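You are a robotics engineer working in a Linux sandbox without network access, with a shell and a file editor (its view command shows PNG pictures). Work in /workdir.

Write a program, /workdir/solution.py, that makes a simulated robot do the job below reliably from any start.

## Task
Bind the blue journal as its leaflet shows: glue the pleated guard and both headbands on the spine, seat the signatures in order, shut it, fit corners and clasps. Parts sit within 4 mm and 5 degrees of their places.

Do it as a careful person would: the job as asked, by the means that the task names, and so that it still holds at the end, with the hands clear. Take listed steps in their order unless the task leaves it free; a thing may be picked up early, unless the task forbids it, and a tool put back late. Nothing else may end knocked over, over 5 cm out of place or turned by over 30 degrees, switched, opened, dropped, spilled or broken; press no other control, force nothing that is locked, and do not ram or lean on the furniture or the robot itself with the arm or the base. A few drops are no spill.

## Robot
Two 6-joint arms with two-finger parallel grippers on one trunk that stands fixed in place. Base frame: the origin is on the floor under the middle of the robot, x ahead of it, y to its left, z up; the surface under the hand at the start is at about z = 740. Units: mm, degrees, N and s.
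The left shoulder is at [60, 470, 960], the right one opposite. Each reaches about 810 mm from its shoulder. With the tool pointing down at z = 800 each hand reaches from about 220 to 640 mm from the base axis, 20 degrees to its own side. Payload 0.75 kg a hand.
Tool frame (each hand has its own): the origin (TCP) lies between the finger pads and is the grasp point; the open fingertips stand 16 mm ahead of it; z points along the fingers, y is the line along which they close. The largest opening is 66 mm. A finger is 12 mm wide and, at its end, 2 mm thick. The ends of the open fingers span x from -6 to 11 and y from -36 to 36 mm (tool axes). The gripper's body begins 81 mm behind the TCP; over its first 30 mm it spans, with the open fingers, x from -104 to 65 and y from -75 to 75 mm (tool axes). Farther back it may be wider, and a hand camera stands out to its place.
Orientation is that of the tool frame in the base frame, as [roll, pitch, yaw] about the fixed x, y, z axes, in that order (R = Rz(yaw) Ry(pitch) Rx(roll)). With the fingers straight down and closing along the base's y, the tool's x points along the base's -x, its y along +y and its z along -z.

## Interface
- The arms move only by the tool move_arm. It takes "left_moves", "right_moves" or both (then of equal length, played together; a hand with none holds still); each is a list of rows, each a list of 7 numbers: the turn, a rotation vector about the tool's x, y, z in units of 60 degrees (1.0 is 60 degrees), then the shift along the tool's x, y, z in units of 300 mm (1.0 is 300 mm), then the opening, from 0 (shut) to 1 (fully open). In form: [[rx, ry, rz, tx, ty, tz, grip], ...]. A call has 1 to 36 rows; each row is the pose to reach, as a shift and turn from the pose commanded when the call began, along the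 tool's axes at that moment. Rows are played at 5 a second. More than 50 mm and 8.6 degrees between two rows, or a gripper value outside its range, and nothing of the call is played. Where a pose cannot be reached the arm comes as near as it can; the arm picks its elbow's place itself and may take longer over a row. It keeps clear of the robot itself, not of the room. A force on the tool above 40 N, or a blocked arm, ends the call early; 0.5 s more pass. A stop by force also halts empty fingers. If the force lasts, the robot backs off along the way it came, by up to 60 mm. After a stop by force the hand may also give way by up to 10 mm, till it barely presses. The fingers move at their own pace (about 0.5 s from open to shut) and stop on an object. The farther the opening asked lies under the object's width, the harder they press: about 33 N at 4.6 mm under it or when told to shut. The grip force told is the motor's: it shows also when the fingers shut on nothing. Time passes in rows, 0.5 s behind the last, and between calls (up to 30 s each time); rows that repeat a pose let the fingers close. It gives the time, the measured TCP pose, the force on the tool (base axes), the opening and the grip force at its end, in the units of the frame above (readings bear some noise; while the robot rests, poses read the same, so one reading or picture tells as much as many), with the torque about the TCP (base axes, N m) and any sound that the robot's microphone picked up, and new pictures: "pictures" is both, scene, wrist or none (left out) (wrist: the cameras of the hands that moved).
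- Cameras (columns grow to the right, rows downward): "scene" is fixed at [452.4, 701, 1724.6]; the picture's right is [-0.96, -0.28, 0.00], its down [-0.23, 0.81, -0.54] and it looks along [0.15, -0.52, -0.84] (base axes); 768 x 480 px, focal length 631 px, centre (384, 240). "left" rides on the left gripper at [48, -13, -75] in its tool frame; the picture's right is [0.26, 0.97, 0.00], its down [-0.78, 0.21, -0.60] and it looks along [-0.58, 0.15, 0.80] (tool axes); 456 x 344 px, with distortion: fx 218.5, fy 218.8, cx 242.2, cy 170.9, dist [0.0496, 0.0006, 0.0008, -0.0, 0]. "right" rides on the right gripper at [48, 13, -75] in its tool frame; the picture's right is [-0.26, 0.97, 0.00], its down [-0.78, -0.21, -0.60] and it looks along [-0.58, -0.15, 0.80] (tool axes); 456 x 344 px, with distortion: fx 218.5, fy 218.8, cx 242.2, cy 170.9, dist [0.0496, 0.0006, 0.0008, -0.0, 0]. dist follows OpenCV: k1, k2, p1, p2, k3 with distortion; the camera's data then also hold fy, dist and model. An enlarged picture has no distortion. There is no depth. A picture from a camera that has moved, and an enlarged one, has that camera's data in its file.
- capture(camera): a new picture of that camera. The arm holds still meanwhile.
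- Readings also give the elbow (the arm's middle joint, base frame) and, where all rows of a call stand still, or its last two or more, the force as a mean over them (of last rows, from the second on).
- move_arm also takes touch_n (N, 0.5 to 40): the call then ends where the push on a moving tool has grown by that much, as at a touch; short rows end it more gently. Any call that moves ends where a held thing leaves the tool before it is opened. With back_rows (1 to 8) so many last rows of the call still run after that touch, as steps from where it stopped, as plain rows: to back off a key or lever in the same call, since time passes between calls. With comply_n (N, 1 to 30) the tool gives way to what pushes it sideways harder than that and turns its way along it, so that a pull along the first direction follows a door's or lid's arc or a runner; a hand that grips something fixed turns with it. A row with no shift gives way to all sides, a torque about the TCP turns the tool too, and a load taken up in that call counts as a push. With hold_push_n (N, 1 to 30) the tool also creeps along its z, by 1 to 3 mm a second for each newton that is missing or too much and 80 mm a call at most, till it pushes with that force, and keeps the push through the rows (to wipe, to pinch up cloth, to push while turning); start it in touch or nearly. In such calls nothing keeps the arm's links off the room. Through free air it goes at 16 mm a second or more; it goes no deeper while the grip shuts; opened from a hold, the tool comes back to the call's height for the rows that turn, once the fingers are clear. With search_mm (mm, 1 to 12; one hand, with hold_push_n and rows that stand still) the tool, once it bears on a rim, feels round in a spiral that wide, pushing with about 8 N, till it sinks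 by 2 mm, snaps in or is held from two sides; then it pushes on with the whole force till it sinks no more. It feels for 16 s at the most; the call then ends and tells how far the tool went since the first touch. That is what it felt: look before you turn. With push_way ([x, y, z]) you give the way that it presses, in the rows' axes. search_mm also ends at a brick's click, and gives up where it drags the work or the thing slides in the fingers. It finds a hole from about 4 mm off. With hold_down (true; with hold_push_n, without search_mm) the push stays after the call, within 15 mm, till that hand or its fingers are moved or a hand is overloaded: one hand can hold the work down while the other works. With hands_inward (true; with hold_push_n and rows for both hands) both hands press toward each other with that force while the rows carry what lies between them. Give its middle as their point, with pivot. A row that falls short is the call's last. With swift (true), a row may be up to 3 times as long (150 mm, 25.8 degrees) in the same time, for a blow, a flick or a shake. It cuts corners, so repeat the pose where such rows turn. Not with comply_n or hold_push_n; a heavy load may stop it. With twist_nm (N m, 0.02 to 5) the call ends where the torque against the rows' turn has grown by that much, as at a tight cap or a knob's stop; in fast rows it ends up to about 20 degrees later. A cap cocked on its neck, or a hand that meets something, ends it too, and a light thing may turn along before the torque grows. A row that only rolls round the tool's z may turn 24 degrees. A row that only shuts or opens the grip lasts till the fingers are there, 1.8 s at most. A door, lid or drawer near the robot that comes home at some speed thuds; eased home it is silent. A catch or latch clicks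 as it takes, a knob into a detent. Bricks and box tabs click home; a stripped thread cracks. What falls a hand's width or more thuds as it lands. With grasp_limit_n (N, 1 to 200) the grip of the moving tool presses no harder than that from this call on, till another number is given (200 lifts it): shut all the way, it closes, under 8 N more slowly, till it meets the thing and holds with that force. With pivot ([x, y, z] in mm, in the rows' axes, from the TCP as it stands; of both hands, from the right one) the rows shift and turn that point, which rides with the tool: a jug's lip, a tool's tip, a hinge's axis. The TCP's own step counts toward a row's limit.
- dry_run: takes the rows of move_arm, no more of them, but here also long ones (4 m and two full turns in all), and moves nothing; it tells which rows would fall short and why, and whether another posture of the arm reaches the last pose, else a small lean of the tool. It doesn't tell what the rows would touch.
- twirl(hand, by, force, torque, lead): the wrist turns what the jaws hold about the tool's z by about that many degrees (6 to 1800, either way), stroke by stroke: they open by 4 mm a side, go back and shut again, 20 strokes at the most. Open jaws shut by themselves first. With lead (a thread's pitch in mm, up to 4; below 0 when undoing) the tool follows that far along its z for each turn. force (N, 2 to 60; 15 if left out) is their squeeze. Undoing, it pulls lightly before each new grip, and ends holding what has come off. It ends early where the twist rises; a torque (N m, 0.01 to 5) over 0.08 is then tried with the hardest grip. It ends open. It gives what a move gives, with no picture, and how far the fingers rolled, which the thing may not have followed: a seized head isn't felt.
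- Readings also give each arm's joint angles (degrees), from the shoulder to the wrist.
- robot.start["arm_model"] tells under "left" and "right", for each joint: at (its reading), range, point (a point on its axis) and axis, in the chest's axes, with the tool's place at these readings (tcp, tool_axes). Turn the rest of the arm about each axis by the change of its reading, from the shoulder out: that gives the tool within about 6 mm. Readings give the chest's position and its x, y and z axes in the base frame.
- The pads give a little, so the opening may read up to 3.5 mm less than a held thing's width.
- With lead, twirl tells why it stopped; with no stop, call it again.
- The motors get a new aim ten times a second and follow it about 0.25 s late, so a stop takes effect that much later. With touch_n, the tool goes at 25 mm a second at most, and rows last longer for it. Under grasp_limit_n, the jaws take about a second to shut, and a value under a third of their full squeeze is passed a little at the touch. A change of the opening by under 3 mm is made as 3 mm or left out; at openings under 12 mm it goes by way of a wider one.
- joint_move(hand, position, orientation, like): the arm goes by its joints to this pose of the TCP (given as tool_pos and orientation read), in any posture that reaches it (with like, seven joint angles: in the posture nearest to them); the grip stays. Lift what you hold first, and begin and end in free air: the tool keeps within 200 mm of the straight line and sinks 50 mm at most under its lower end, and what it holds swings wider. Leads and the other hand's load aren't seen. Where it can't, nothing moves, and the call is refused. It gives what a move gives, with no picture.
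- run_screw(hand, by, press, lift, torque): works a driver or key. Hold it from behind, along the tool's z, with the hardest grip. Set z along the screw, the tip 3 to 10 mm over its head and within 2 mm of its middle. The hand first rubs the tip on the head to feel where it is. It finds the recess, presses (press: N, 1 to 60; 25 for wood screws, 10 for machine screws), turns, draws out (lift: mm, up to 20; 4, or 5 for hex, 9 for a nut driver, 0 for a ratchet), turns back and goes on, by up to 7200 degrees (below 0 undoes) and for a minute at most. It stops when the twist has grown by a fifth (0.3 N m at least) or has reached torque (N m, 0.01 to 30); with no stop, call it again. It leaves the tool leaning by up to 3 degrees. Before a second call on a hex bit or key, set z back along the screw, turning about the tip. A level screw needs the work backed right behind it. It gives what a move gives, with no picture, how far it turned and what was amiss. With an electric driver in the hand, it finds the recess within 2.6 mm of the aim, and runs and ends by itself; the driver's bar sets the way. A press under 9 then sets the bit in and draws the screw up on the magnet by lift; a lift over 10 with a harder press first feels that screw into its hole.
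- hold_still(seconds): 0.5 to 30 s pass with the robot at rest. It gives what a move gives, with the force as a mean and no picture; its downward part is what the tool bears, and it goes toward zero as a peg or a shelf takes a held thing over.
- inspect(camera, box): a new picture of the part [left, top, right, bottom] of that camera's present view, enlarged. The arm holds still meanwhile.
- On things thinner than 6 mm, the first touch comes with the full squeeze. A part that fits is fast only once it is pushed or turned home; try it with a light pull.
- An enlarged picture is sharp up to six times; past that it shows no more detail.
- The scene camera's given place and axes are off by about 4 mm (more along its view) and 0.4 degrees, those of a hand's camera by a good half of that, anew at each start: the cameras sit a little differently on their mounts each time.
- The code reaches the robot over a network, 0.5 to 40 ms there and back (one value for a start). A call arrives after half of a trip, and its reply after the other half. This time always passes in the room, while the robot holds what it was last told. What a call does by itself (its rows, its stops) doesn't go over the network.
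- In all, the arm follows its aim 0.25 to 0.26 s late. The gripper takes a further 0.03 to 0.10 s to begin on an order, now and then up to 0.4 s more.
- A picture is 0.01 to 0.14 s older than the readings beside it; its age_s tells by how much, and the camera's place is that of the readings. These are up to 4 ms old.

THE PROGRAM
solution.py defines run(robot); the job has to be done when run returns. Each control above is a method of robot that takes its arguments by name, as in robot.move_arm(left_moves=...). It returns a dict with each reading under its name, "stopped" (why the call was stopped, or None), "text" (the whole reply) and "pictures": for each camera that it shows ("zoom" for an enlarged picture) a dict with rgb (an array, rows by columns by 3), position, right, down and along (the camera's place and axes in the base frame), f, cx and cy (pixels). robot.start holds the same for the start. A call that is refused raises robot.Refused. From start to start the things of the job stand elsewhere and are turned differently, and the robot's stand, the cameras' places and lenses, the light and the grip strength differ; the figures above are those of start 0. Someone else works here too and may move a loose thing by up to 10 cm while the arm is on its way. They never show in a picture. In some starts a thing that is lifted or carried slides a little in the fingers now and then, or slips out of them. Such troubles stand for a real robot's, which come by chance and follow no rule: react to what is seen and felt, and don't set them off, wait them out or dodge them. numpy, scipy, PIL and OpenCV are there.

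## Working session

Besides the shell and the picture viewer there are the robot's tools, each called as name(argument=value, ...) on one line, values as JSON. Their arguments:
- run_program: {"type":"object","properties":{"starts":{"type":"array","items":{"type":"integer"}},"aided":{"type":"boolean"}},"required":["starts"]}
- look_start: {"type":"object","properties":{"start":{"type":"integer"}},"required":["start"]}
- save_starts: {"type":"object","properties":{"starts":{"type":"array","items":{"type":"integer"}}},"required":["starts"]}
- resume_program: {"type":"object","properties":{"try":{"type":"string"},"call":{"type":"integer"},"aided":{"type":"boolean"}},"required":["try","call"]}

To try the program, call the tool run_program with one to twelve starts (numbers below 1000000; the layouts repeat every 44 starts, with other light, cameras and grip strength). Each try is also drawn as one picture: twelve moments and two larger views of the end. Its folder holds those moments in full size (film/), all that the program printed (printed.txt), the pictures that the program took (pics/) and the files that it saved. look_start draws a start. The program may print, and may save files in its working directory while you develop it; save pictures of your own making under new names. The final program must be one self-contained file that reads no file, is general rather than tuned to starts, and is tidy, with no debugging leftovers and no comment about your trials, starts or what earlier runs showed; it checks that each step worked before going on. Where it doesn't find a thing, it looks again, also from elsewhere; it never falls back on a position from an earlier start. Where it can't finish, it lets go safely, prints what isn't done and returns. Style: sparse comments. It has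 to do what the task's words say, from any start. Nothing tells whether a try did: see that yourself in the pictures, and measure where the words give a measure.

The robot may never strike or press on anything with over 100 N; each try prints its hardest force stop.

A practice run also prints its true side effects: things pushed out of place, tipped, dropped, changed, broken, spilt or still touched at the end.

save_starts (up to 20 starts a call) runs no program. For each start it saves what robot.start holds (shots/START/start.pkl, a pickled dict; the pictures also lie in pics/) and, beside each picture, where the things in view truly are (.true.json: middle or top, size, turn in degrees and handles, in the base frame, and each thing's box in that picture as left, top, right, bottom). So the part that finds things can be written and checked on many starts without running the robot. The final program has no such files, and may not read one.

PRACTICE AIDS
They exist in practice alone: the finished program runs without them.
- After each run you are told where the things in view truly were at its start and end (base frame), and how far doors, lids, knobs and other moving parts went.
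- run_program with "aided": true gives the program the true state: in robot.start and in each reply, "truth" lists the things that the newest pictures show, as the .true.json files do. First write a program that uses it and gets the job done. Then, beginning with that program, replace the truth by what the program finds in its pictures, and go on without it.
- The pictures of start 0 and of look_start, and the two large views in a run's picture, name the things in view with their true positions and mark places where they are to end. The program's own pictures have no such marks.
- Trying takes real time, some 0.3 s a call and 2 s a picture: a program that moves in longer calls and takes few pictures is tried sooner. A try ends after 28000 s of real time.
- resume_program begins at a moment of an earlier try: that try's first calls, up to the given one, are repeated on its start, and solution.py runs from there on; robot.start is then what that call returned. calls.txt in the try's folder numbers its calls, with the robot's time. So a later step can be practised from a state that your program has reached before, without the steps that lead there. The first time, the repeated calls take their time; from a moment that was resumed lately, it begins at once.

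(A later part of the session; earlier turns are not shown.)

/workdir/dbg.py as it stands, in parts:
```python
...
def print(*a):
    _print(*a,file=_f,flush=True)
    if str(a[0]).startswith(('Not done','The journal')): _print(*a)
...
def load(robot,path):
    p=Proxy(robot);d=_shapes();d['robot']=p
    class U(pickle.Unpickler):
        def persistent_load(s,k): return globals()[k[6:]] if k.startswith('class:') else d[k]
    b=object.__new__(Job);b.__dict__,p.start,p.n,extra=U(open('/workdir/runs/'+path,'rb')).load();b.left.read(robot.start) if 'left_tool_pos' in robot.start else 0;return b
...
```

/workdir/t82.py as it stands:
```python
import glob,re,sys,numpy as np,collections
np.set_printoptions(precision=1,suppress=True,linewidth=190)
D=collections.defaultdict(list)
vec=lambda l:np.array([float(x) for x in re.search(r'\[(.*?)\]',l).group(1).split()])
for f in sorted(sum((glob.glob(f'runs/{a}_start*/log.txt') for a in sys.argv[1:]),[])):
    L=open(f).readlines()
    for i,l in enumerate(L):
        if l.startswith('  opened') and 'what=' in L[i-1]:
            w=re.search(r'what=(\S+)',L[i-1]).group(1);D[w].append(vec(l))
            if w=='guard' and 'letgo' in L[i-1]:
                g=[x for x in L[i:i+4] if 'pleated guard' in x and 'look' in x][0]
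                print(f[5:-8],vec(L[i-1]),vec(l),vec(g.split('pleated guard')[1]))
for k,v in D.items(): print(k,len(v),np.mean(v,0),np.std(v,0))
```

```bash
cd /workdir && sed -n 7,100p runs/065_start165/log.txt | cut -c1-230 | sed -E 's/-0\.0/0/g'
```

```text
== 1 tidying the parts call 19 clock 14 cpu 3
  loc 2 right 0.84 2685 [6.0 10.4 0.1 0.8 0.6 -1.5]
  look2 0.84 | tool [5.6 10.5 0.1 0.8 0.6 -1.5]
  lead 3 0.63 [13.6 -327.5] headband [11.6 -327.4 -18.1] y131 T0
  lead 4 0.71 [130.4 -310.0] headband [129.6 -312.3 -20.4] y44 T23
  look5 0.85 | tool [1.6 3.8 0.8 0.1 0.3 0.2]
  second 6 0.69 [129.6 -312.3] headband [129.4 -311.7 -20.5] y44 T23
  look7 0.77 | tool [-0.3 0.9 -0.7 0 -0.1 0.1]
  second 8 0.66 [11.6 -327.4] headband [12.1 -327.6 -18.1] y130 T0
  look9 0.75 | tool [0.3 -0.1 0.4 0.0 0.1 0.1]
  lead 10 0.76 [-141.2 -48.0] pleated guard [-142.6 -55.0 -16.4] y165 T0
  lead 11 0.72 [-143.9 -202.0] clasp [-145.5 -200.4 -14.2] y85 T0
  lead 12 0.77 [-92.5 -199.4] clasp [-96.2 -200.8 -14.2] y94 T0
  look13 0.81 | tool [2.1 0.0 0.1 0.1 0.1 0.1]
  second 14 0.74 [-142.6 -55.0] pleated guard [-144.0 -52.2 -16.4] y165 T0
  plan what=headband n=212.00
  plan what=headband n=0.00
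  plan what=pleated guard n=66.00
  plan what=pleated guard n=614.00 cost=6.73 awk=3.58 slants=[25.0 25.0] at=[0.0 0.0 9.0] open=57.40
  loc 15 left 0.74 3514 [-12.1 7.3 0.3 1.4 -0.1 0.7]
  look16 0.71 | tool [-5.2 15.3 5.0 1.1 6.0 0.2] | pleated guard 0.76 [0 -1.4 0 -0.1 -0.1 0.1]
  STRAYED what=pleated guard was=0.57 now=0.78
  look18 0.75 | tool [-1.5 -4.4 -3.0 -0.1 -0.3 -0.8] | pleated guard 0.78 [2.9 -5.1 -0.2 -1.8 -0.9 -1.0]
  take end=[0.7 0.8 -0.5 0.1 -0.1 0.0] gap=37.60 what=guard est=[316.5 117.4 757.3][-1.8 -1.0] true=[311.0 110.0 758.0]y-15T0
  loc 19 left 0.35 1175 [-2.2 -4.3 -1.0 -0.7 0.2 -0.4]
Trouble: the binding board is not where it was
  find what=binding board share=0.73 p=[460.2 176.0 774.0] yaw=0.56
  find what=case share=0.87 p=[459.8 175.5 774.0] yaw=0.58
  loc 20 left 0.58 1174 [1.9 -11.3 -2.0 -0.3 -1.1 -1.1]
  STRAYED what=pleated guard was=0.49 now=0.78
  look21 0.75 | tool [0.6 -8.6 2.2 -0.2 -2.8 -1.1] | pleated guard 0.78 [0.6 -0.3 -5.0 5.2 0.2 -2.9]
  down 21:-0.6,0.4,-0.7 18:-1.2,1.2,-1.9 15:-1.3,1.6,-1.5 12:-0.1,-0.4,0.0 10:0.2,-1.1,2.1 7:0.2,-0.9,1.5 4:0.5,-0.9,3.8 1:0.9,-1.9,6.6
  lower miss=[0.9 -1.9 7.5 -0.4 -0.2 -0.2] what=guard est=[443.3 -46.1 765.0][-0.4 -0.2] true=[432.0 -57.0 762.0]y29T3
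Trouble: the pleated guard cannot be set down there
  find what=binding board share=0.83 p=[460.1 175.9 774.0] yaw=0.54
  find what=case share=0.87 p=[459.8 175.4 774.0] yaw=0.57
  look22 0.82 | tool [0.3 0.3 -0.1 -0.1 0 -0.1]
  lead 23 0.65 [14.5 -328.2] headband [11.5 -327.3 -18.1] y131 T0
  lead 24 0.00 [146.3 -319.7] headband [134.0 -312.2 -25.8] y67 T108
  look25 0.78 | tool [-0.3 0.2 0.4 0 0.0 0.1]
  lead 26 0.00 [144.9 -321.2] headband [127.5 -316.9 -24.4] y89 T121
  lead 27 0.73 [-144.0 -203.4] clasp [-145.3 -200.1 -14.2] y85 T0
  lead 28 0.31 [172.9 -292.0] clasp [175.5 -294.3 -22.2] y139 T0
  lead 29 0.74 [-89.8 -214.2] clasp [-95.7 -200.3 -14.2] y94 T0
  look30 0.8 | tool [1.2 -0.7 1.4 0 0.3 0.1]
  look31 0.72 | tool [0.7 0.6 0.6 -0.2 0.1 0.1]
  lead 32 0.00 [143.1 -324.6] headband [122.2 -343.6 -22.0] y119 T90
  look33 0.78 | tool [-0.6 -0.1 -0.4 -0.1 0 -0.1]
  look34 0.76 | tool [0.0 -0.3 0.8 0 0.1 0.0]
  lead 35 0.00 [148.2 -317.6] headband [142.6 -312.5 -27.8] y68 T108
  look36 0.88 | tool [-0.1 -0.8 -0.2 0 0.1 0]
  look37 0.78 | tool [0.2 0.4 -0.4 0.0 0 0]
  lead 38 0.40 [287.5 -375.5] headband [294.5 -373.5 -26.1] y1 T0
  loc 39 right 0 0 [0.0 0.0 0.0 0.0 0.0 0.0]
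  look40 0.0 | tool [0.0 0.0 0.0 0.0 0.0 0.0]
  second 41 0.00 [294.5 -373.5] headband [258.0 -333.7 -30.0] y154 T90
  look42 0.82 | tool [-0.4 -0.2 0.5 0.0 0 0.0]
  lead 43 0.00 [-200.0 164.5] headband [-193.9 177.8 -30.0] y14 T90
  look45 0.79 | tool [-0.7 -2.8 -1.2 -0.4 -1.3 -1.0] | pleated guard 0.80 [1.0 -0.1 -0.7 -0.1 -0.3 0.3]
  down 21:0,-0.3,0.4 18:-0.8,1.2,-2.2 15:-0.8,1.2,-1.5 12:-0.4,1.3,-1.4 10:-0.4,1.4,-2.1 7:0.1,-1.0,1.9 4:0.2,-1.1,3.5 1:0.6,-1.9,6.5 -2:1.4,-3.3,9.4
  lower miss=[1.4 -3.3 7.5 -0.8 -0.6 0.1] what=guard est=[443.7 -47.7 765.0][-0.8 -0.6] true=[434.0 -57.0 762.0]y30T4
Trouble: the pleated guard cannot be set down there
  parts pleated guard [-21.8 -220.2 -0.8] y30 T1;
  find what=binding board share=0.83 p=[460.1 175.9 774.0] yaw=0.54
  find what=case share=0.87 p=[459.7 175.4 774.0] yaw=0.57
== 2 laying out guard and headbands call 168 clock 229 cpu 48
  look46 0.82 | tool [-0.3 0.2 -0.2 0 0 -0.1]
  lead 47 0.63 [14.0 -327.7] headband [11.6 -327.3 -18.1] y131 T0
  lead 48 0.00 [146.4 -319.2] headband [120.8 -326.4 -22.0] y61 T90
  look49 0.77 | tool [-0.3 -0.2 0.1 -0.1 -0.1 -0.1]
  second 50 0.67 [11.6 -327.3] headband [12.1 -327.6 -18.1] y130 T0
  look51 0.77 | tool [0.0 0.0 0.1 0 0.0 0.0]
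  lead 52 0.00 [145.4 -320.1] headband [128.3 -316.7 -24.8] y92 T117
  lead 53 0.73 [-143.7 -201.2] clasp [-145.2 -199.9 -14.2] y85 T0
  lead 54 0.30 [173.9 -292.5] clasp [173.6 -295.0 -22.2] y137 T0
  lead 55 0.72 [-93.0 -182.7] clasp [-95.9 -200.3 -14.2] y94 T0
  look56 0.8 | tool [-0.4 -0.4 0.1 0.0 0 0.0]
  lead 57 0.00 [-203.0 -39.5] headband [-201.6 -35.7 -30.0] y118 T90
  look58 0.71 | tool [0.6 0.4 0.7 -0.2 0.0 0.0]
  lead 59 0.00 [143.2 -324.9] headband [116.0 -337.9 -22.0] y90 T90
  look60 0.78 | tool [-0.1 -0.2 -0.5 0 0 -0.1]
  look61 0.74 | tool [0.1 -0.2 0.6 0.0 0.1 0.0]
  lead 62 0.00 [148.2 -317.6] headband [149.5 -314.8 -30.0] y94 T90
  look63 0.88 | tool [0.2 -0.9 0.0 0 0.1 0]
  look64 0.78 | tool [0.2 0.4 -0.4 0 0 0.0]
  look65 0.82 | tool [-0.2 0 0.4 0.0 0 0.1]
  lead 66 0.00 [-200.0 158.5] headband [-193.7 172.6 -30.0] y179 T90
  look68 0.79 | tool [-0.5 -0.7 -1.2 -0.1 -0.9 -0.3] | pleated guard 0.80 [0.7 0.0 -0.4 -0.3 0.0 0.3]
  down 21:0.5,-0.1,0.7 18:-0.3,-0.5,-0.1 15:-0.4,-0.7,0.3 12:-0.4,-0.3,-0.5 10:-0.3,-0.3,0.9 7:-0.6,-0.4,0.2 4:-0.2,-0.9,3.2 1:0.3,-1.7,6.1 -2:0.9,-2.3,9.0
  lower miss=[0.9 -2.3 7.0 -0.7 -0.4 0] what=guard est=[443.1 -46.6 764.6][-0.7 -0.4] true=[434.0 -56.0 762.0]y30T3
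  at set_down:1669 < put_away:1907 < station:1853 < lay_out:1888
Trouble: the pleated guard cannot be set down there
  find what=binding board share=0.84 p=[459.9 175.9 774.0] yaw=0.54
  find what=case share=0.87 p=[459.6 175.4 774.0] yaw=0.57
```

View /workdir/runs/065_start165/film.png

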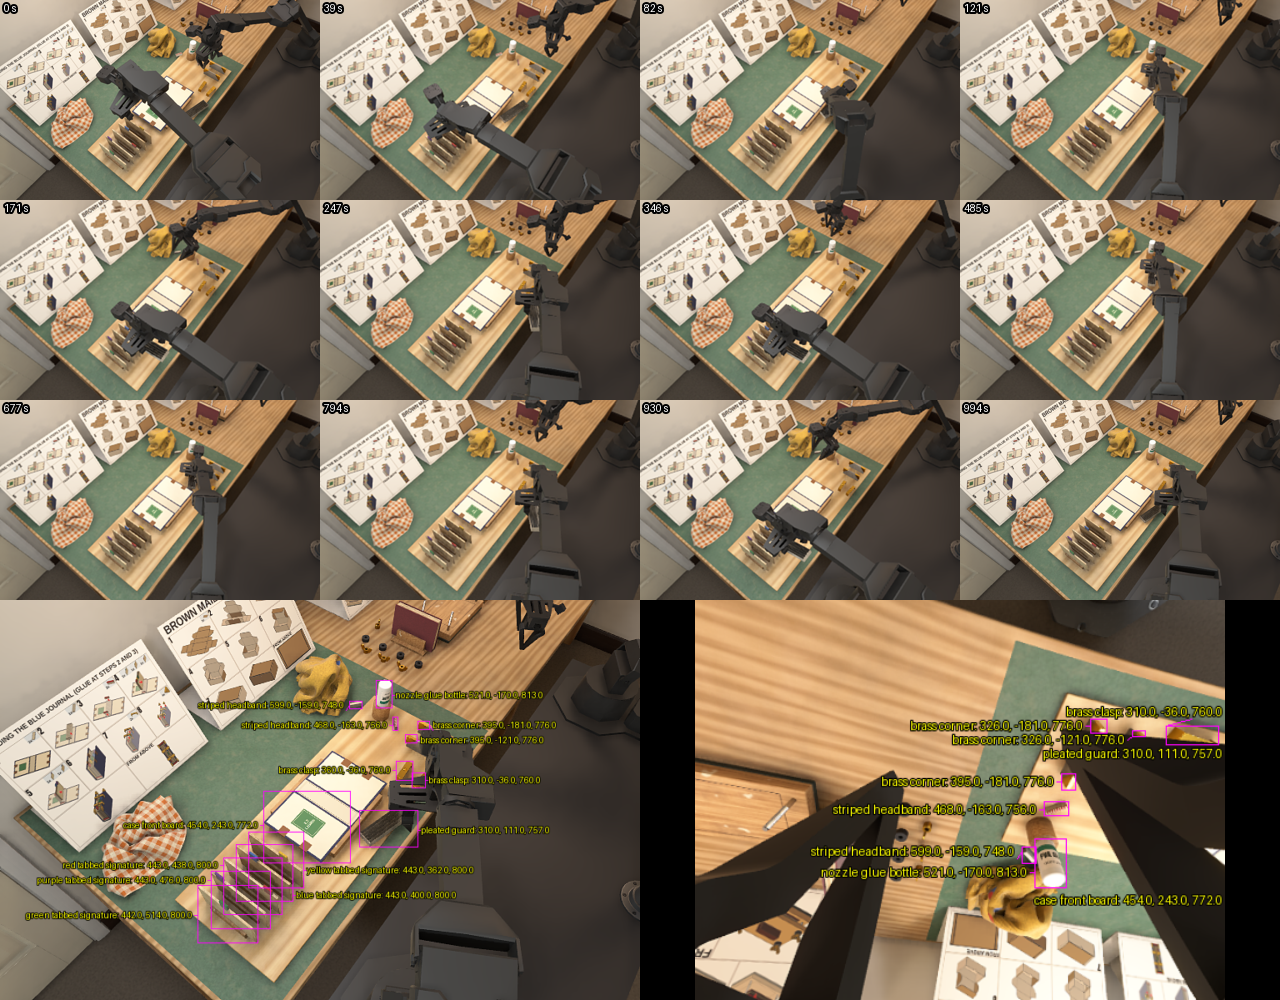

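```bash
cd /workdir && sed -n 1,66p runs/065_start87/log.txt | cut -c1-200 | sed -E 's/-0\.0/0/g' | grep -vE '^  look'; echo; sed -n 172,215p runs/065_start80/log.txt | cut -c1-220 | sed -E 's/-0\.0/0/g'; cat show.py
```

```text
== 0 finding the binding board call 0 clock 0 cpu 1
  find what=binding board share=0.85 p=[459.0 158.6 774.0] yaw=07
  find what=binding board share=0.83 p=[459.0 158.8 774.0] yaw=06
  loc 0 left 0.81 3118 [8.6 -8.5 3.9 -4.5 -2.4 -0.3]
  rack slots=[2.0 0.0 4.0 1.0 3.0] cost=[0.5 0.3 0.1 0.4 0.4] next=[1.3 1.0 0.7 1.0 1.1]
== 1 tidying the parts call 19 clock 13 cpu 3
  loc 2 right 0.82 2127 [6.8 -6.5 0.9 -0.7 -0.6 1.6]
  lead 3 0.76 [130.3 -305.2] headband [133.2 -306.6 -26.1] y103 T0
  lead 4 0.64 [62.7 -264.8] headband [60.0 -265.8 -18.1] y164 T0
  lead 5 0.75 [118.0 -218.8] clasp [113.6 -219.6 -17.8] y32 T9
  lead 6 0.30 [-16.4 -176.7] clasp [-16.5 -191.6 -14.2] y111 T0
  second 8 0.75 [113.6 -219.6] clasp [113.6 -219.7 -18.2] y32 T9
  lead 10 0.73 [-151.1 -33.4] pleated guard [-156.9 -12.8 -16.4] y15 T0
  lead 11 0.85 [-4.4 -197.6] clasp [-12.1 -199.8 -14.2] y111 T0
  second 13 0.71 [-156.9 -12.8] pleated guard [-152.3 -11.5 -16.4] y16 T0
  plan what=headband n=687.00
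  plan what=headband n=0.00
  plan what=clasp n=117.00 cost=8.03 awk=5.07 slants=[27.8 35.0] at=[0.0 0.0 -1.0] open=35.80
  take end=[-0.3 -1.4 -0.6 -0.1 0.0 0.2] gap=14.80 what=clasp est=[574.4 -61.7 756.0][-0.1 8.5] true=[567.0 -53.0 756.0]y-148T8
  down 8:0.4,-0.3,0.0 5:0.7,-0.2,-0.1 3:0.8,0,0.7 0:1.4,0.6,1.1 -2:2.4,0.7,2.8
  lower miss=[2.4 0.7 0.8 0.1 -0.2 -0.4] what=clasp est=[361.2 -50.4 760.7][0.1 -0.2] true=[354.0 -44.0 760.0]y-91T2
  opened [-0.5 0.2 0.1 0.0 0.1 0.1]
  GONE share=0.02 n=114.00 what=guard est=[306.7 147.4 757.6][0 0] true=[295.0 152.0 757.0]y-164T0
  parts headband [133.2 -306.6 -26.1] y103 T0; clasp [-98.8 -207.9 -14.2] y89 T0; headband [60.0 -265.8 -18.1] y164 T0; clasp [-12.1 -199.8 -14.2] y111 T0;
== 2 laying out guard and headbands call 73 clock 100 cpu 33
  drag miss=[0.8 0.0 0.0 0.0 0.0 0.1] p=[365.8 0.0 774.0]
  opened [0.2 0.1 0.1 0.1 -0.1 0]
  opened [1.1 -0.2 -0.1 -0.1 -0.3 0]
  lead 30 0.74 [-143.7 -40.5] pleated guard [-157.3 -13.0 -16.4] y15 T0
  second 32 0.43 [-157.3 -13.0] pleated guard [-158.4 -13.0 -16.4] y16 T0
  lead 34 0.52 [-146.1 -29.2] pleated guard [-157.5 -12.6 -16.4] y15 T0
  second 36 0.34 [-157.5 -12.6] pleated guard [-157.8 -12.2 -16.4] y15 T0
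  loc 37 right 0.61 984 [0.7 0.5 1.2 -0.5 -0.1 0.1]
  lead 38 0.81 [222.6 -149.6] headband [225.1 -149.1 -26.1] y102 T0
  lead 43 0.81 [-144.4 -36.7] pleated guard [-156.0 -11.7 -16.4] y15 T0
  second 45 0.37 [-156.0 -11.7] pleated guard [-154.1 -12.6 -16.4] y15 T0
  at need:1405 < lay_out:1890
Trouble: a pleated guard is not to be found
  find what=binding board share=0.73 p=[366.2 -0.3 774.0] yaw=0.23
  find what=case share=0.88 p=[365.8 -1.2 774.0] yaw=0.14
== 2 laying out guard and headbands call 158 clock 228 cpu 50

== 8 the green signature call 649 clock 759 cpu 97
  plan what=green signature n=72.00 cost=3.84 awk=2.49 slants=[15.0 17.0] at=[0.0 0.0 100.0] open=24.80
  look204 0.76 | tool [-0.4 -1.0 -0.5 0.1 0 0] | green signature 0.78 [0.8 -0.3 0.0 -2.5 0.0 0]
  look206 0.73 | tool [-0.3 0.1 -0.2 -0.1 0.0 0] | green signature 0.71 [0.0 0.1 0.0 -0.1 0.0 0]
  take end=[-0.1 0.5 -0.2 -0.2 0.2 0.3] gap=3.80 what=signature est=[376.9 352.7 800.5][-2.6 0.0] true=[377.0 344.0 800.0]y-90T2
  look210 0.82 | tool [0.2 0.5 -0.5 -0.1 -0.1 0.1] | tool [-0.2 -0.2 0.3 -0.1 0.1 0.0] | green signature 0.78 [-8.9 1.0 6.3 -0.4 -3.8 -0.3] | case 0.84 [0.7 0.1 0.0 0.0 0 0.0]
  at check:758 < send:744 < step:823 < settle:833 < bring:1613 < seat:2095
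Trouble: the green signature slipped from the fingers
  >> 676 move_arm stopped in row 1 (left hand): the held thing left the tool; the commanded pose is now the measured one stopped in row 1 (left hand): the held thing left the tool; the commanded pose is now the measured 
Trouble: the left arm was stopped: stopped in row 1 (left hand): the held thing left the tool; the commanded pose is now the measured one
  opened [-0.4 0.9 -2.8 0.6 0.2 -0.2]
  find what=binding board share=0.79 p=[385.9 1.1 774.0] yaw=0.06
  find what=case share=0.75 p=[387.7 0.3 774.2] yaw=0.96
== 8 the green signature call 692 clock 810 cpu 101
  plan what=green signature n=72.00 cost=3.79 awk=2.51 slants=[15.0 17.0] at=[0.0 0.0 100.0] open=24.80
  look213 0.51 | tool [0.0 -0.3 0 0.1 0.0 0] | green signature 0.25 [-7.6 4.2 0 -0.3 0 4.5]
  at see:1519 < reach_for:1553 < take:1532 < seat:2091
Trouble: the green signature is not where it was
  find what=binding board share=0.81 p=[385.8 0.5 774.0] yaw=0.05
  find what=case share=0.75 p=[387.6 -0.1 774.2] yaw=0.96
== 8 the green signature call 710 clock 835 cpu 105
  plan what=green signature n=72.00 cost=3.79 awk=2.49 slants=[15.0 17.0] at=[0.0 0.0 100.0] open=24.80
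  look216 0.48 | tool [-0.5 -0.4 -0.2 0.1 0.0 0.0] | green signature 0.27 [-3.9 -2.4 0 -2.8 0.0 0.5]
  at see:1519 < reach_for:1553 < take:1532 < seat:2091
Trouble: the green signature is not where it was
  find what=binding board share=0.81 p=[385.6 0.3 773.9] yaw=0.06
  find what=case share=0.75 p=[387.4 -0.2 774.2] yaw=0.97
== 8 the green signature call 728 clock 858 cpu 108
  plan what=green signature n=70.00 cost=3.77 awk=2.77 slants=[15.1 17.0] at=[0.0 0.0 100.0] open=24.80
  look219 0.54 | tool [-0.4 -0.6 -0.6 0.1 0.0 0.0] | green signature 0.30 [-7.9 1.4 -0.1 -1.3 0 -0.9]
  at see:1519 < reach_for:1553 < take:1532 < seat:2091
Trouble: the green signature is not where it was
  find what=binding board share=0.22 p=[333.1 -6.6 774.0] yaw=8.83
  find what=binding board share=0.81 p=[385.4 0.2 774.0] yaw=0.05
  find what=case share=0.75 p=[387.3 -0.3 774.2] yaw=0.97
  look221 0.81 | tool [-0.2 -0.8 0.0 -0.1 0 0.1]
  look223 0.81 | tool [0.4 0 0.3 -0.3 0.2 0]
  look224 0.77 | tool [-0.2 -0.6 -0.4 0 0.0 0.0]
  look226 0.71 | tool [0.1 0.1 -0.6 0.1 0.0 0]
  drag miss=[0.7 -2.1 0.0 0 0 0.1] p=[501.4 72.2 774.0]
  opened [0.1 0.1 -0.1 0.0 0 0.0]
  opened [1.0 -0.4 0.0 -0.1 -0.3 0.1]
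Not done: the green signature; the blue signature; the purple signature
== end clock 943 cpu 115
import sys,pickle,glob,re
exec(open('/workdir/dev.py').read())
d=sys.argv[1] if '/' in sys.argv[1] else sorted(glob.glob(f'/workdir/runs/*_start{sys.argv[1]}'))[-1]
raw=sys.argv[2].startswith('!')
L=[l for l in pickle.load(open(d+'/log.pkl','rb')) if re.search(sys.argv[2].lstrip('!'),l['name'])]
a=sys.argv[4].split(':') if len(sys.argv)>4 else ['','']
L=L[slice(*[int(x) if x else None for x in a])];cols=int(sys.argv[3]) if len(sys.argv)>3 else 3
ims=[];w=min(1300//cols,650)
for l in L:
    im=cv2.imdecode(l['pic']['jpg'] if raw or l.get('shown') is None else l['shown'],1);im=cv2.resize(im,(w,int(w*im.shape[0]/im.shape[1])),interpolation=cv2.INTER_AREA);cv2.putText(im,l['name'],(3,14),0,.5,(0,0,0),3);cv2.putText(im,l['name'],(3,14),0,.5,(255,255,0),1);ims.append(im)
sheet(ims,cols);print(d,len(ims))
```

View /workdir/runs/065_start87/film.png

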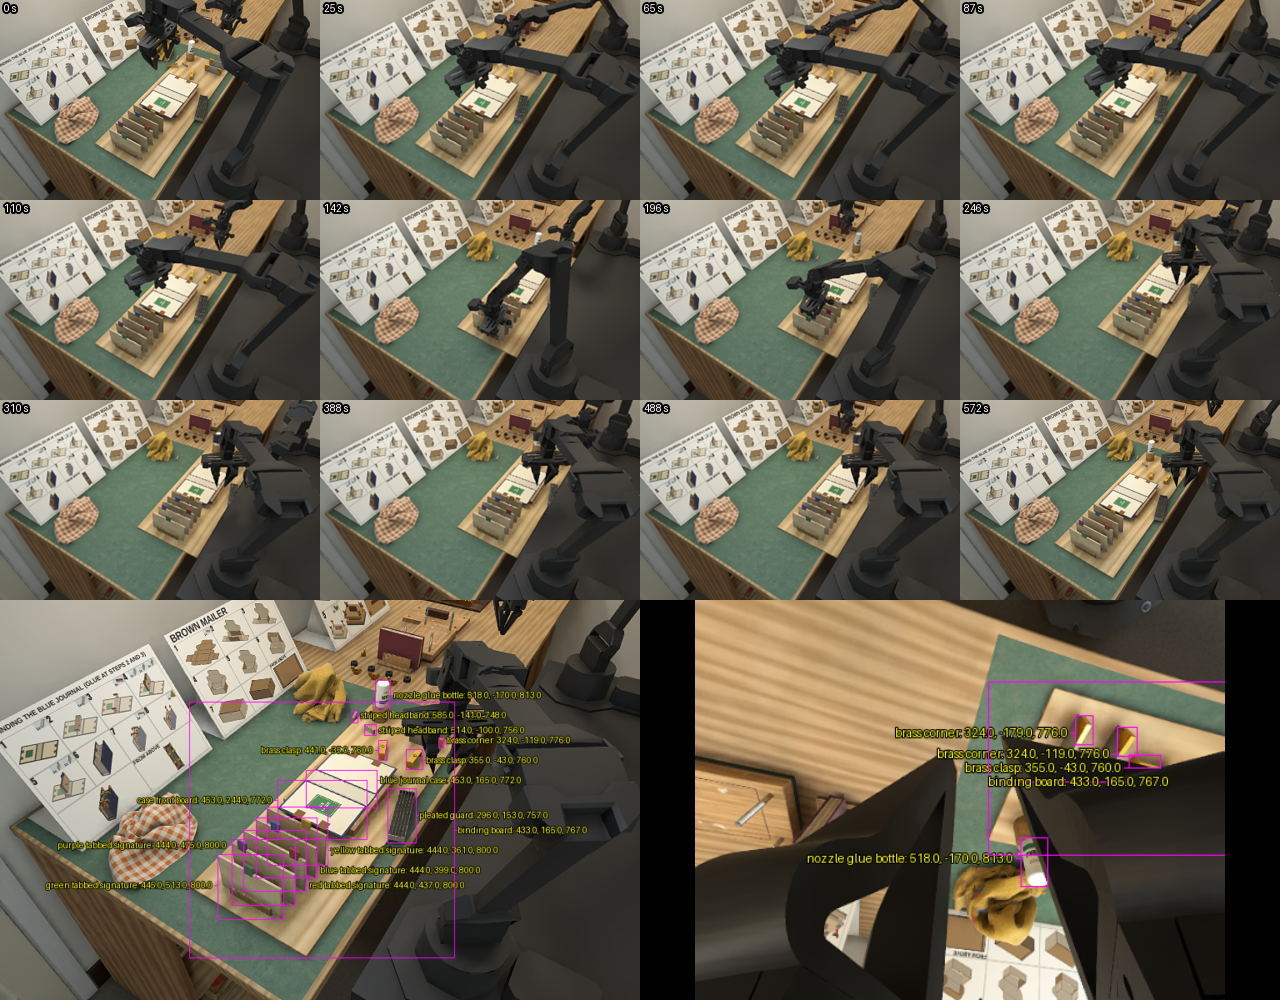

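```bash
cd /workdir && python3 - <<'E'
import pickle
for s in (87,165):
    L=pickle.load(open(f'runs/065_start{s}/log.pkl','rb'));print([l['name'] for l in L][:60])
E
python3 show.py 87 '^(0?(10|13|30|32|34|36|43|45))\b|(lead|second)_?(10|13|30|32|34|36|43|45)$' 4; grep -h -A1 "slipped from" runs/0[4-6]*/log.txt runs/0[4-6]*/printed.txt 2>/dev/null | grep Trouble | sort | uniq -c | sort -rn | head -20
```

```text
['0:0:look', '1:0:rack', '2:1:look', '3:1:lead', '4:1:lead', '5:1:lead', '6:1:lead', '7:1:look', '8:1:second', '9:1:look', '10:1:lead', '11:1:lead', '12:1:look', '13:1:second', '14:1:look', '15:1:look', '16:1:look', '17:1:look', '18:1:look', '19:1:look', '20:1:look', '21:1:look', '22:2:look', '23:2:look', '24:2:look', '25:2:look', '26:2:look', '27:2:look', '28:2:look', '29:2:look', '30:2:lead', '31:2:look', '32:2:second', '33:2:look', '34:2:lead', '35:2:look', '36:2:second', '37:2:look', '38:2:lead', '39:2:look', '40:2:look', '41:2:look', '42:2:look', '43:2:lead', '44:2:look', '45:2:second', '46:2:look', '47:2:trouble', '48:2:look', '49:2:look', '50:2:lead', '51:2:look', '52:2:second', '53:2:look', '54:2:lead', '55:2:look', '56:2:second', '57:2:look', '58:2:look', '59:2:look']
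['0:0:look', '1:0:rack', '2:1:look', '3:1:lead', '4:1:lead', '5:1:look', '6:1:second', '7:1:look', '8:1:second', '9:1:look', '10:1:lead', '11:1:lead', '12:1:lead', '13:1:look', '14:1:second', '15:1:look', '16:1:look', '17:1:look', '18:1:look', '19:1:lost', '20:1:look', '21:1:look', '22:1:look', '23:1:lead', '24:1:lead', '25:1:look', '26:1:lead', '27:1:lead', '28:1:lead', '29:1:lead', '30:1:look', '31:1:look', '32:1:lead', '33:1:look', '34:1:look', '35:1:lead', '36:1:look', '37:1:look', '38:1:lead', '39:1:lost', '40:1:look', '41:1:second', '42:1:look', '43:1:lead', '44:1:look', '45:1:look', '46:2:look', '47:2:lead', '48:2:lead', '49:2:look', '50:2:second', '51:2:look', '52:2:lead', '53:2:lead', '54:2:lead', '55:2:lead', '56:2:look', '57:2:lead', '58:2:look', '59:2:lead']
/workdir/runs/065_start87 8
      4 Trouble: the red signature slipped from the fingers
      2 Trouble: the purple signature slipped from the fingers
      2 Trouble: the green signature slipped from the fingers
      1 Trouble: the yellow signature slipped from the fingers
      1 Trouble: the clasp slipped from the fingers
```

View /workdir/v/m.png

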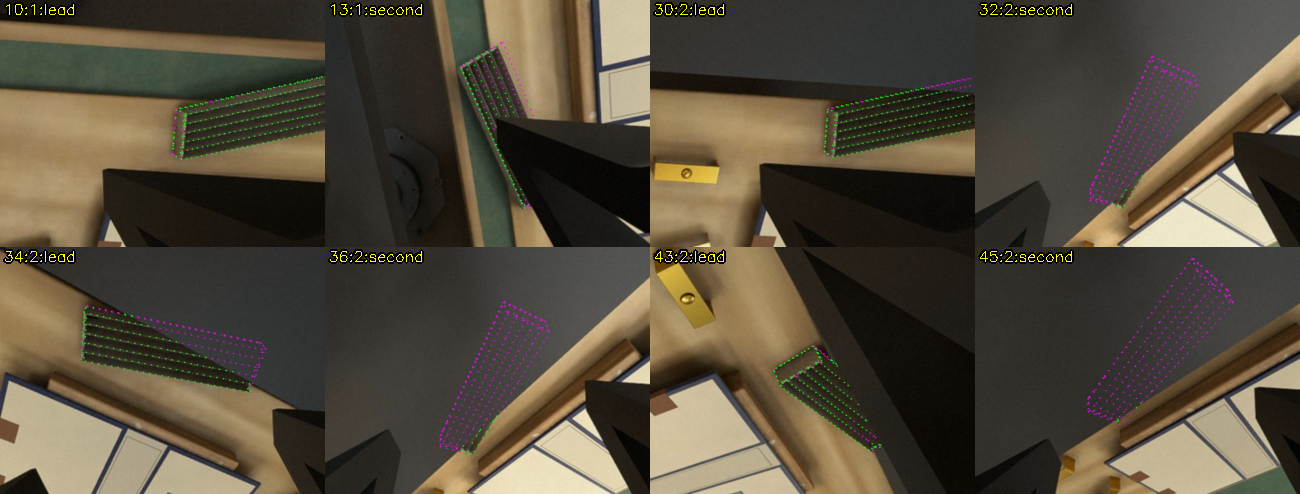

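```bash
cd /workdir && cp v/m.png v/m87.png; grep -l "slipped from" runs/0[3-6]*/log.txt runs/0[3-6]*/printed.txt 2>/dev/null | while read f; do echo "$f: $(grep -B1 'slipped from' $f | grep -E '^  at|Trouble' | cut -c1-110 | tr '\n' '|') => $(tail -3 $f | grep -E 'bound|Not done' | cut -c1-60)"; done; python3 show.py 165 '^(4|6|24|26|32|35|52|59):' 4
```

```text
runs/037_start5/log.txt: Trouble: the headband slipped from the fingers| => 
runs/053_start103/log.txt:   at check:757 < play:878 < follow:808 < line:811 < take:1543 < seat:2044|Trouble: the red signature slipped from the fingers| => 
runs/053_start91/log.txt:   at check:757 < play:878 < follow:808 < line:811 < take:1543 < seat:2044|Trouble: the green signature slipped from the fingers| => 
runs/054_start100/log.txt:   at check:757 < play:878 < follow:808 < line:811 < take:1543 < seat:2070|Trouble: the purple signature slipped from the fingers| => 
runs/054_start101/log.txt:   at check:757 < play:878 < follow:808 < line:811 < take:1543 < seat:2070|Trouble: the yellow signature slipped from the fingers| => 
runs/054_start110/log.txt:   at check:757 < play:878 < follow:808 < line:811 < take:1543 < seat:2070|Trouble: the purple signature slipped from the fingers| => 
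runs/054_start94/log.txt:   at check:757 < play:878 < follow:808 < line:811 < take:1543 < fetch:1908|Trouble: the clasp slipped from the fingers| => 
runs/065_start80/log.txt:   at check:758 < send:744 < step:823 < settle:833 < bring:1613 < seat:2095|Trouble: the green signature slipped from the fingers| => 
runs/058_start32/printed.txt: Trouble: the red signature slipped from the fingers|Trouble: the red signature slipped from the fingers| => The journal is bound.
runs/058_start34/printed.txt: Trouble: something has been moved|Trouble: the red signature slipped from the fingers| => The journal is bound.
/workdir/runs/065_start165 8
```

View /workdir/v/m.png

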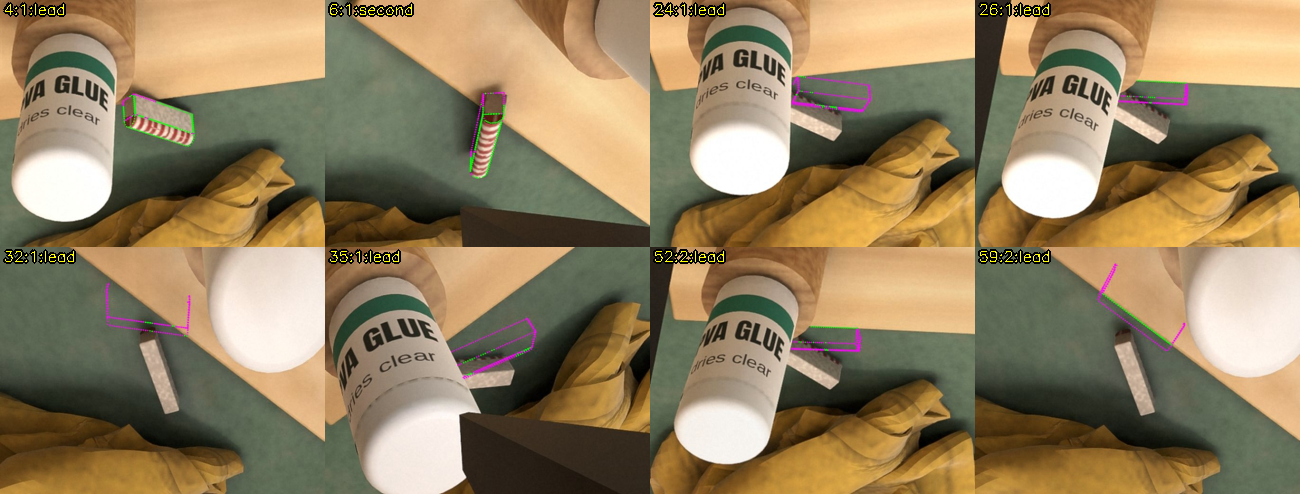

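```bash
cd /workdir && cat src/c_models.py; grep -n "blinds" src/*.py; sed -n '/^def outline/,/^def [a-z]*(/p' src/b_fit.py | head -70
```

```text
# ---------------------------------------------------------------- the parts (mm)

def box(x, y, z):
    return np.array([(a, b, c) for a in span(x) for b in span(y) for c in span(z)], float)


def span(a):
    return (-a, a) if np.isscalar(a) else a


def prism(profile, axis, ends):
    return np.array([np.insert(np.array(p, float), axis, e) for p in profile for e in span(ends)])


def drum(radii, heights, centre=(0, 0)):
    turn = np.arange(20) * np.pi / 10
    return np.array([(centre[0] + r * np.cos(a), centre[1] + r * np.sin(a), z)
                     for r, z in zip(np.broadcast_to(radii, len(heights)), heights) for a in turn])


def cover_shape(label):
    """The hinge is the x axis; the open cover lies along +y with its inner face at z = 0."""
    solids = [(box(85, (0, 112), (-4, 0)), 'navy'), (box(80.3, (3, 107.5), (0, 0.1)), 'cream')]
    solids += [(box((x - 11, x + 11), (90.5, 112.3), (-4.3, 0.3)), 'brown') for x in (-32, 32)]
    if label:
        solids.append((box(33.2, (25.1, 75), (0.1, 0.2)), 'green', 0.5))
    return Shape(solids, 1)


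def signature_shape(colour):
    tab = TAB[colour]
    return Shape([(prism([(-1, 0), (1, 0), (1.85, 3), (1.85, 90), (-1.85, 90), (-1.85, 3)], 0, 73), 'paper'),
                  (box((tab - 10, tab + 10), 2.4, (81, 105)), colour, 2)])


def palm_shape(side):
    """The gripper's body, its two cameras and the wrist."""
    sizes = [((-26, 24), 75, (-105, -81)), ((-36, 24), 30, (-160, -100)), ((-104, -30), 26, (-140, -88)),
             ((24, 65), (-1 * side, -25 * side), (-100, -72)), ((40, 76), (-1 * side, -25 * side), (-141, -100)),
             (26, 30, (-230, -150))]
    return Shape([(box(*size), 'black', 0) for size in sizes])


# The binding board's origin is the top of the spine where the case lies in the middle of its block.
LEVEL, DECK, MAT = 774.0, -26.0, -34.0
RACK, STANDS, HOLDER = (198, 236, 274, 312, 350), (-285, -345), (65, -335)
ORDER = ('red', 'yellow', 'green', 'blue', 'purple')
TAB = {colour: 24 * (k - 2) for k, colour in enumerate(ORDER)}
PITCH = 7.2

TABLE = Shape([(box((-208, 600), 900, (MAT - 30, MAT)), 'mat', 0)])
BOARD = Shape([(box((-162, 122), 390, (-32, DECK)), 'wood', 0.5), (box(95, 100, (DECK, -4)), 'block', 0.5),
               (drum(24, (DECK, 20), HOLDER), 'cork', 0.5)]
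              + [(box((-60, 40), (y + 3 * w, y + 9 * w), (DECK, -4.5)), 'cork', 0.3) for y in RACK for w in (1, -1)]
              + [(box((-140, -50), (y - 2, y + 2), (DECK, 14)), 'steel') for y in STANDS], 1)
SPINE = Shape([(box(85, 23, (-4, 0)), 'navy'), (box(83.4, 21.1, (0, 0.1)), 'lining')], 1)
FRONT, BACK = cover_shape(True), cover_shape(False)
SIGNATURES = {colour: signature_shape(colour) for colour in ORDER}
GUARD = Shape([(box(75.5, 18.7, (0, 2)), 'grey')] + [(box((73.7 * w, 75.5 * w), 18.7, (0, 15)), 'grey', 3) for w in (1, -1)]
              + [(prism([(y - 0.7, 0), (y + 0.7, 0), (y + 0.7, 15.2), (y, 19.2), (y - 0.7, 15.2)], 0, 75.5), 'grey')
                 for y in PITCH * (np.arange(6) - 2.5)])
BAND = Shape([(box(4, 17.9, (0.85, 11.35)), 'cloth'), (box(3.2, 17.2, (0, 1)), 'cloth', 0),
              (prism([(x * w, z) for w in (1, -1) for x, z in ((4, 11.35), (4, 12), (3.24, 14.35), (1.24, 15.8))], 1, 18), 'stripe')]
             + [(box(3.99, (17.7 * w, 17.89 * w), (0.86, 11.3)), 'cloth', 1.5) for w in (1, -1)])
CLASP = Shape([(box(7.9, 28.9, (0, 1.4)), 'brass'), (drum((4.5, 4.5, 2.7), (1.4, 2.4, 4.4)), 'brass', 0)]
              + [(prism(np.array(leg) * [w, 1], 0, 7.9), 'brass') for w in (1, -1)
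                 for leg in ([(28.9, 0), (27.5, 0), (27.5, -14.9), (28.9, -14.9)],
                             [(28.9, -14.9), (27.5, -14.9), (29.1, -19.3), (29.9, -19.3)])])
CORNER = Shape([(box((-24, 1.6), 3.42, (0, 1.2)), 'brass'), (box((0, 1.6), 3.42, (-24, 0)), 'brass')]
               + [(np.array([(x, w * (y - t), z) for t in (0, 1) for x, y, z in
                             ((0, 3.42, 0), (-24, 3.42, 0), (-22, 3.6, -4), (-2, 4.5, -24), (-0.5, 4.5, -24))]), 'brass')
                  for w in (1, -1)])
BOTTLE = Shape([(drum((10, 17, 17), (31, 37, 105)), 'white'), (drum(9.5, (17, 31)), 'green'), (drum((1.3, 3.7), (0, 17)), 'green')])

TRUNK = Shape([(box((-200, 150), 600, (600, 835)), 'black', 0)], 50)
LIMB = Shape([(box(48, 48, (-40, 335)), 'black', 0)])
BLADE = np.array([(8.7, -0.1, 16), (-1, -0.1, 16), (8.7, 2.15, 16), (-1, 2.15, 16), (18, 4.5, -30), (18, 22.3, -30),
                  (-26.6, 7.05, -55), (-26.6, 22, -55)])
HEEL = np.array([(x, y, z) for x, z in ((16, -30), (27.5, -46), (27.5, -53), (20, -59), (20, -81), (-24, -81), (-24, -52))
                 for y in (1.6 - z / 10, 26)])
FINGERS = [Shape([(BLADE * [1, way, 1], 'black'), (HEEL * [1, way, 1], 'black', 0)]) for way in (1, -1)]
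src/b_fit.py:158:        self.maps, self.blinds = {}, []
src/b_fit.py:237:        bodies = [body] + [b for b in world if b is not body] + view.blinds
src/g_find.py:209:        view.camera, view.blinds = Frame(view.camera.T), [Body(b.name, b.shape, b.T) for b in self.arms()]
def outline(views, bodies, world, most=260, margin=4):
    found = (Edges(v, b, world, most, margin) for v in views for b in bodies)
    return [e for e in found if e.n > 2]


def search(views, bodies, world, frame, cov, tries=1500, rounds=4):
```

```bash
cd /workdir && python3 t82.py 065; grep -hE '^  seat |Trouble: the .* signature' runs/065_start*/log.txt | grep -vE 'aside=0' | cut -c1-150; grep -hE '^  seat ' runs/065_start*/log.txt | wc -l; grep -hE '^  seat ' runs/065_start*/log.txt | sed -E 's/ what=.*//' | awk '{print}' | sort -t= -k3 | head -60 | grep -E 'miss=\[[-0-9. ]+ (4|5|6|7|8|9|1[0-9])\.[0-9] [-0-9.]+ [-0-9.]+ [-0-9.]+\]'; grep -hE 'letgo.*guard' runs/065_start*/log.txt | sed -E 's/.*age=([0-9.]+).*/\1/' | tr '\n' ' '; sed -n '/^class Frame/,/^class View/p' src/b_fit.py src/a_geom.py | grep -A22 '^class Body'; cat ed.py
```

```text
065_start121 [-0.2 -0.6  5.6 -0.1 -0.1 -0.2] [-0.1  0.2  1.2 -0.1  0.  -0. ] [-0.4  0.1 -0.   0.  -0.2 -0.1]
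065_start129 [ 0.1 -0.2  4.3  0.   0.   0.2] [-0.  -0.1  0.4 -0.   0.   0. ] [ 0.  -0.4 -0.1  0.1 -0.2  0.1]
065_start173 [ 0.5 -0.3  5.   0.1  0.2 -0.1] [-0.4  0.2 -0.1  0.   0.1 -0.1] [-0.7  0.5 -0.1  0.1 -0.2  0.1]
065_start76 [ 0.3  0.2  5.3 -0.2 -0.   0.1] [ 0.4  0.8 -0.4  0.3 -0.1  0. ] [-0.3  0.9  0.1  0.2 -0.2  0.1]
065_start77 [ 0.1  0.   5.6 -0.2  0.2  0. ] [ 0.3  0.6  1.2 -0.  -0.  -0.1] [-0.3  0.3 -0.1  0.3 -0.1 -0.2]
065_start78 [-0.7 -0.1  5.6 -0.2  0.1  0.1] [ 0.2  0.3  0.1  0.1 -0.1  0. ] [ 0.4  0.2 -0.   0.2 -0.1 -0.2]
065_start80 [-0.2 -0.4  3.8  0.1  0.  -0. ] [-0.  -0.3 -1.   0.1 -0.1  0. ] [-0.1  0.  -0.1 -0.  -0.1 -0.1]
065_start83 [-0.7 -0.7  3.3  0.1 -0.1  0.1] [ 0.  -0.1 -0.  -0.   0.  -0. ] [ 0.  -0.1 -0.   0.1 -0.2 -0.2]
065_start84 [-0.3  0.3  5.1 -0.3 -0.2  0.2] [ 0.1  1.1  0.1  0.3 -0.  -0. ] [-0.1 -0.2 -0.   0.2 -0.1 -0.2]
065_start85 [ 0.2 -0.1  4.3  0.1  0.  -0.2] [-0.9 -1.1 -1.  -0.2  0.2 -0. ] [-0.4  0.5  0.   0.2 -0.2  0.3]
headband 39 [-0.1 -0.1 -0.7 -0.   0.  -0. ] [0.5 0.5 1.2 0.2 0.2 0.1]
bottle 20 [-0.  -0.1 -0.6 -0.   0.  -0. ] [0.5 0.4 1.1 0.1 0.2 0.1]
guard 11 [0.  0.1 0.  0.  0.  0. ] [0.4 0.6 0.7 0.2 0.1 0.1]
signature 47 [-0.1  0.1 -0.9  0.   0.   0. ] [0.3 0.5 0.9 0.2 0.1 0.1]
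clasp 2 [ 0.   0.  -0.1 -0.1 -0.1  0.1] [0.5 0.2 0.2 0.1 0.2 0.1]
  seat miss=[0.5 0.2 0.9 -0.1 0.0 0.1] astray=0.31 aside=1.30 what=signature est=[366.5 -0.3 831.7][-0.2 -0.1] true=[368.0 -2.0 831.0]y-89T0
  seat miss=[4.3 -0.0 21.0 -0.2 -3.7 0.2] astray=-0.38 aside=1.30 what=signature est=[367.0 -12.6 851.7][-0.1 -3.8] true=[368.0 -13.0 852.0]y-88T4
  seat miss=[-0.7 1.1 1.6 0.1 0.0 -0.1] astray=1.17 aside=1.30 what=signature est=[365.6 -11.9 832.4][0.2 -0.0] true=[367.0 -12.0 832.0]y-88T1
Trouble: the green signature slipped from the fingers
Trouble: the green signature is not where it was
Trouble: the green signature is not where it was
Trouble: the green signature is not where it was
  seat miss=[-2.5 0.9 -0.5 0.3 0.3 -0.1] astray=1.04 aside=-1.30 what=signature est=[382.7 6.9 830.3][0.4 0.2] true=[386.0 10.0 830.0]y-89T2
51
  seat miss=[-1.6 -1.1 18.1 -0.5 3.2 0.1] astray=-1.04 aside=0.00
  seat miss=[8.4 0.2 19.1 -0.3 -4.2 0.1] astray=0.02 aside=0.00
148.20 120.10 121.70 124.10 139.20 115.90 136.40 122.20 124.20 130.70 class Body(Frame):
    def __init__(self, name, shape, T=None, parent=None):
        super().__init__(T, parent)
        self.name, self.shape = name, shape
        # How unsure its pose is, in the parent's axes; how much that grows from one look to the next, and by a mishap.
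        self.cov = self.play = self.stray = None
        # Where it was taken from, on the binding board; its cov and play there, and the hand's pose.
        self.origin = self.seating = self.taken = None

    @property
    def corners(self):
        return apply(self.T, self.shape.corners)

    @property
    def middle(self):
        return apply(self.T, self.shape.middle)


def clearance(these, those, most=25.0):
    """The least distance between two lists of (shape, pose), up to most."""
    for a, A in these:
        back = inv(A)
        for b, B in those:
def sub(p,*pairs):
    p='/workdir/src/'+p.replace('.py','')+'.py' if '/' not in p else p
    s=open(p).read()
    for a,b in pairs:
        assert s.count(a)==1,(p,a,s.count(a))
        s=s.replace(a,b)
    open(p,'w').write(s)
def cut(p,a,b,new):
    p='/workdir/src/'+p.replace('.py','')+'.py' if '/' not in p else p
    s=open(p).read();i=s.index(a);j=s.index(b,i) if b else len(s)
    open(p,'w').write(s[:i]+new+s[j:])
```

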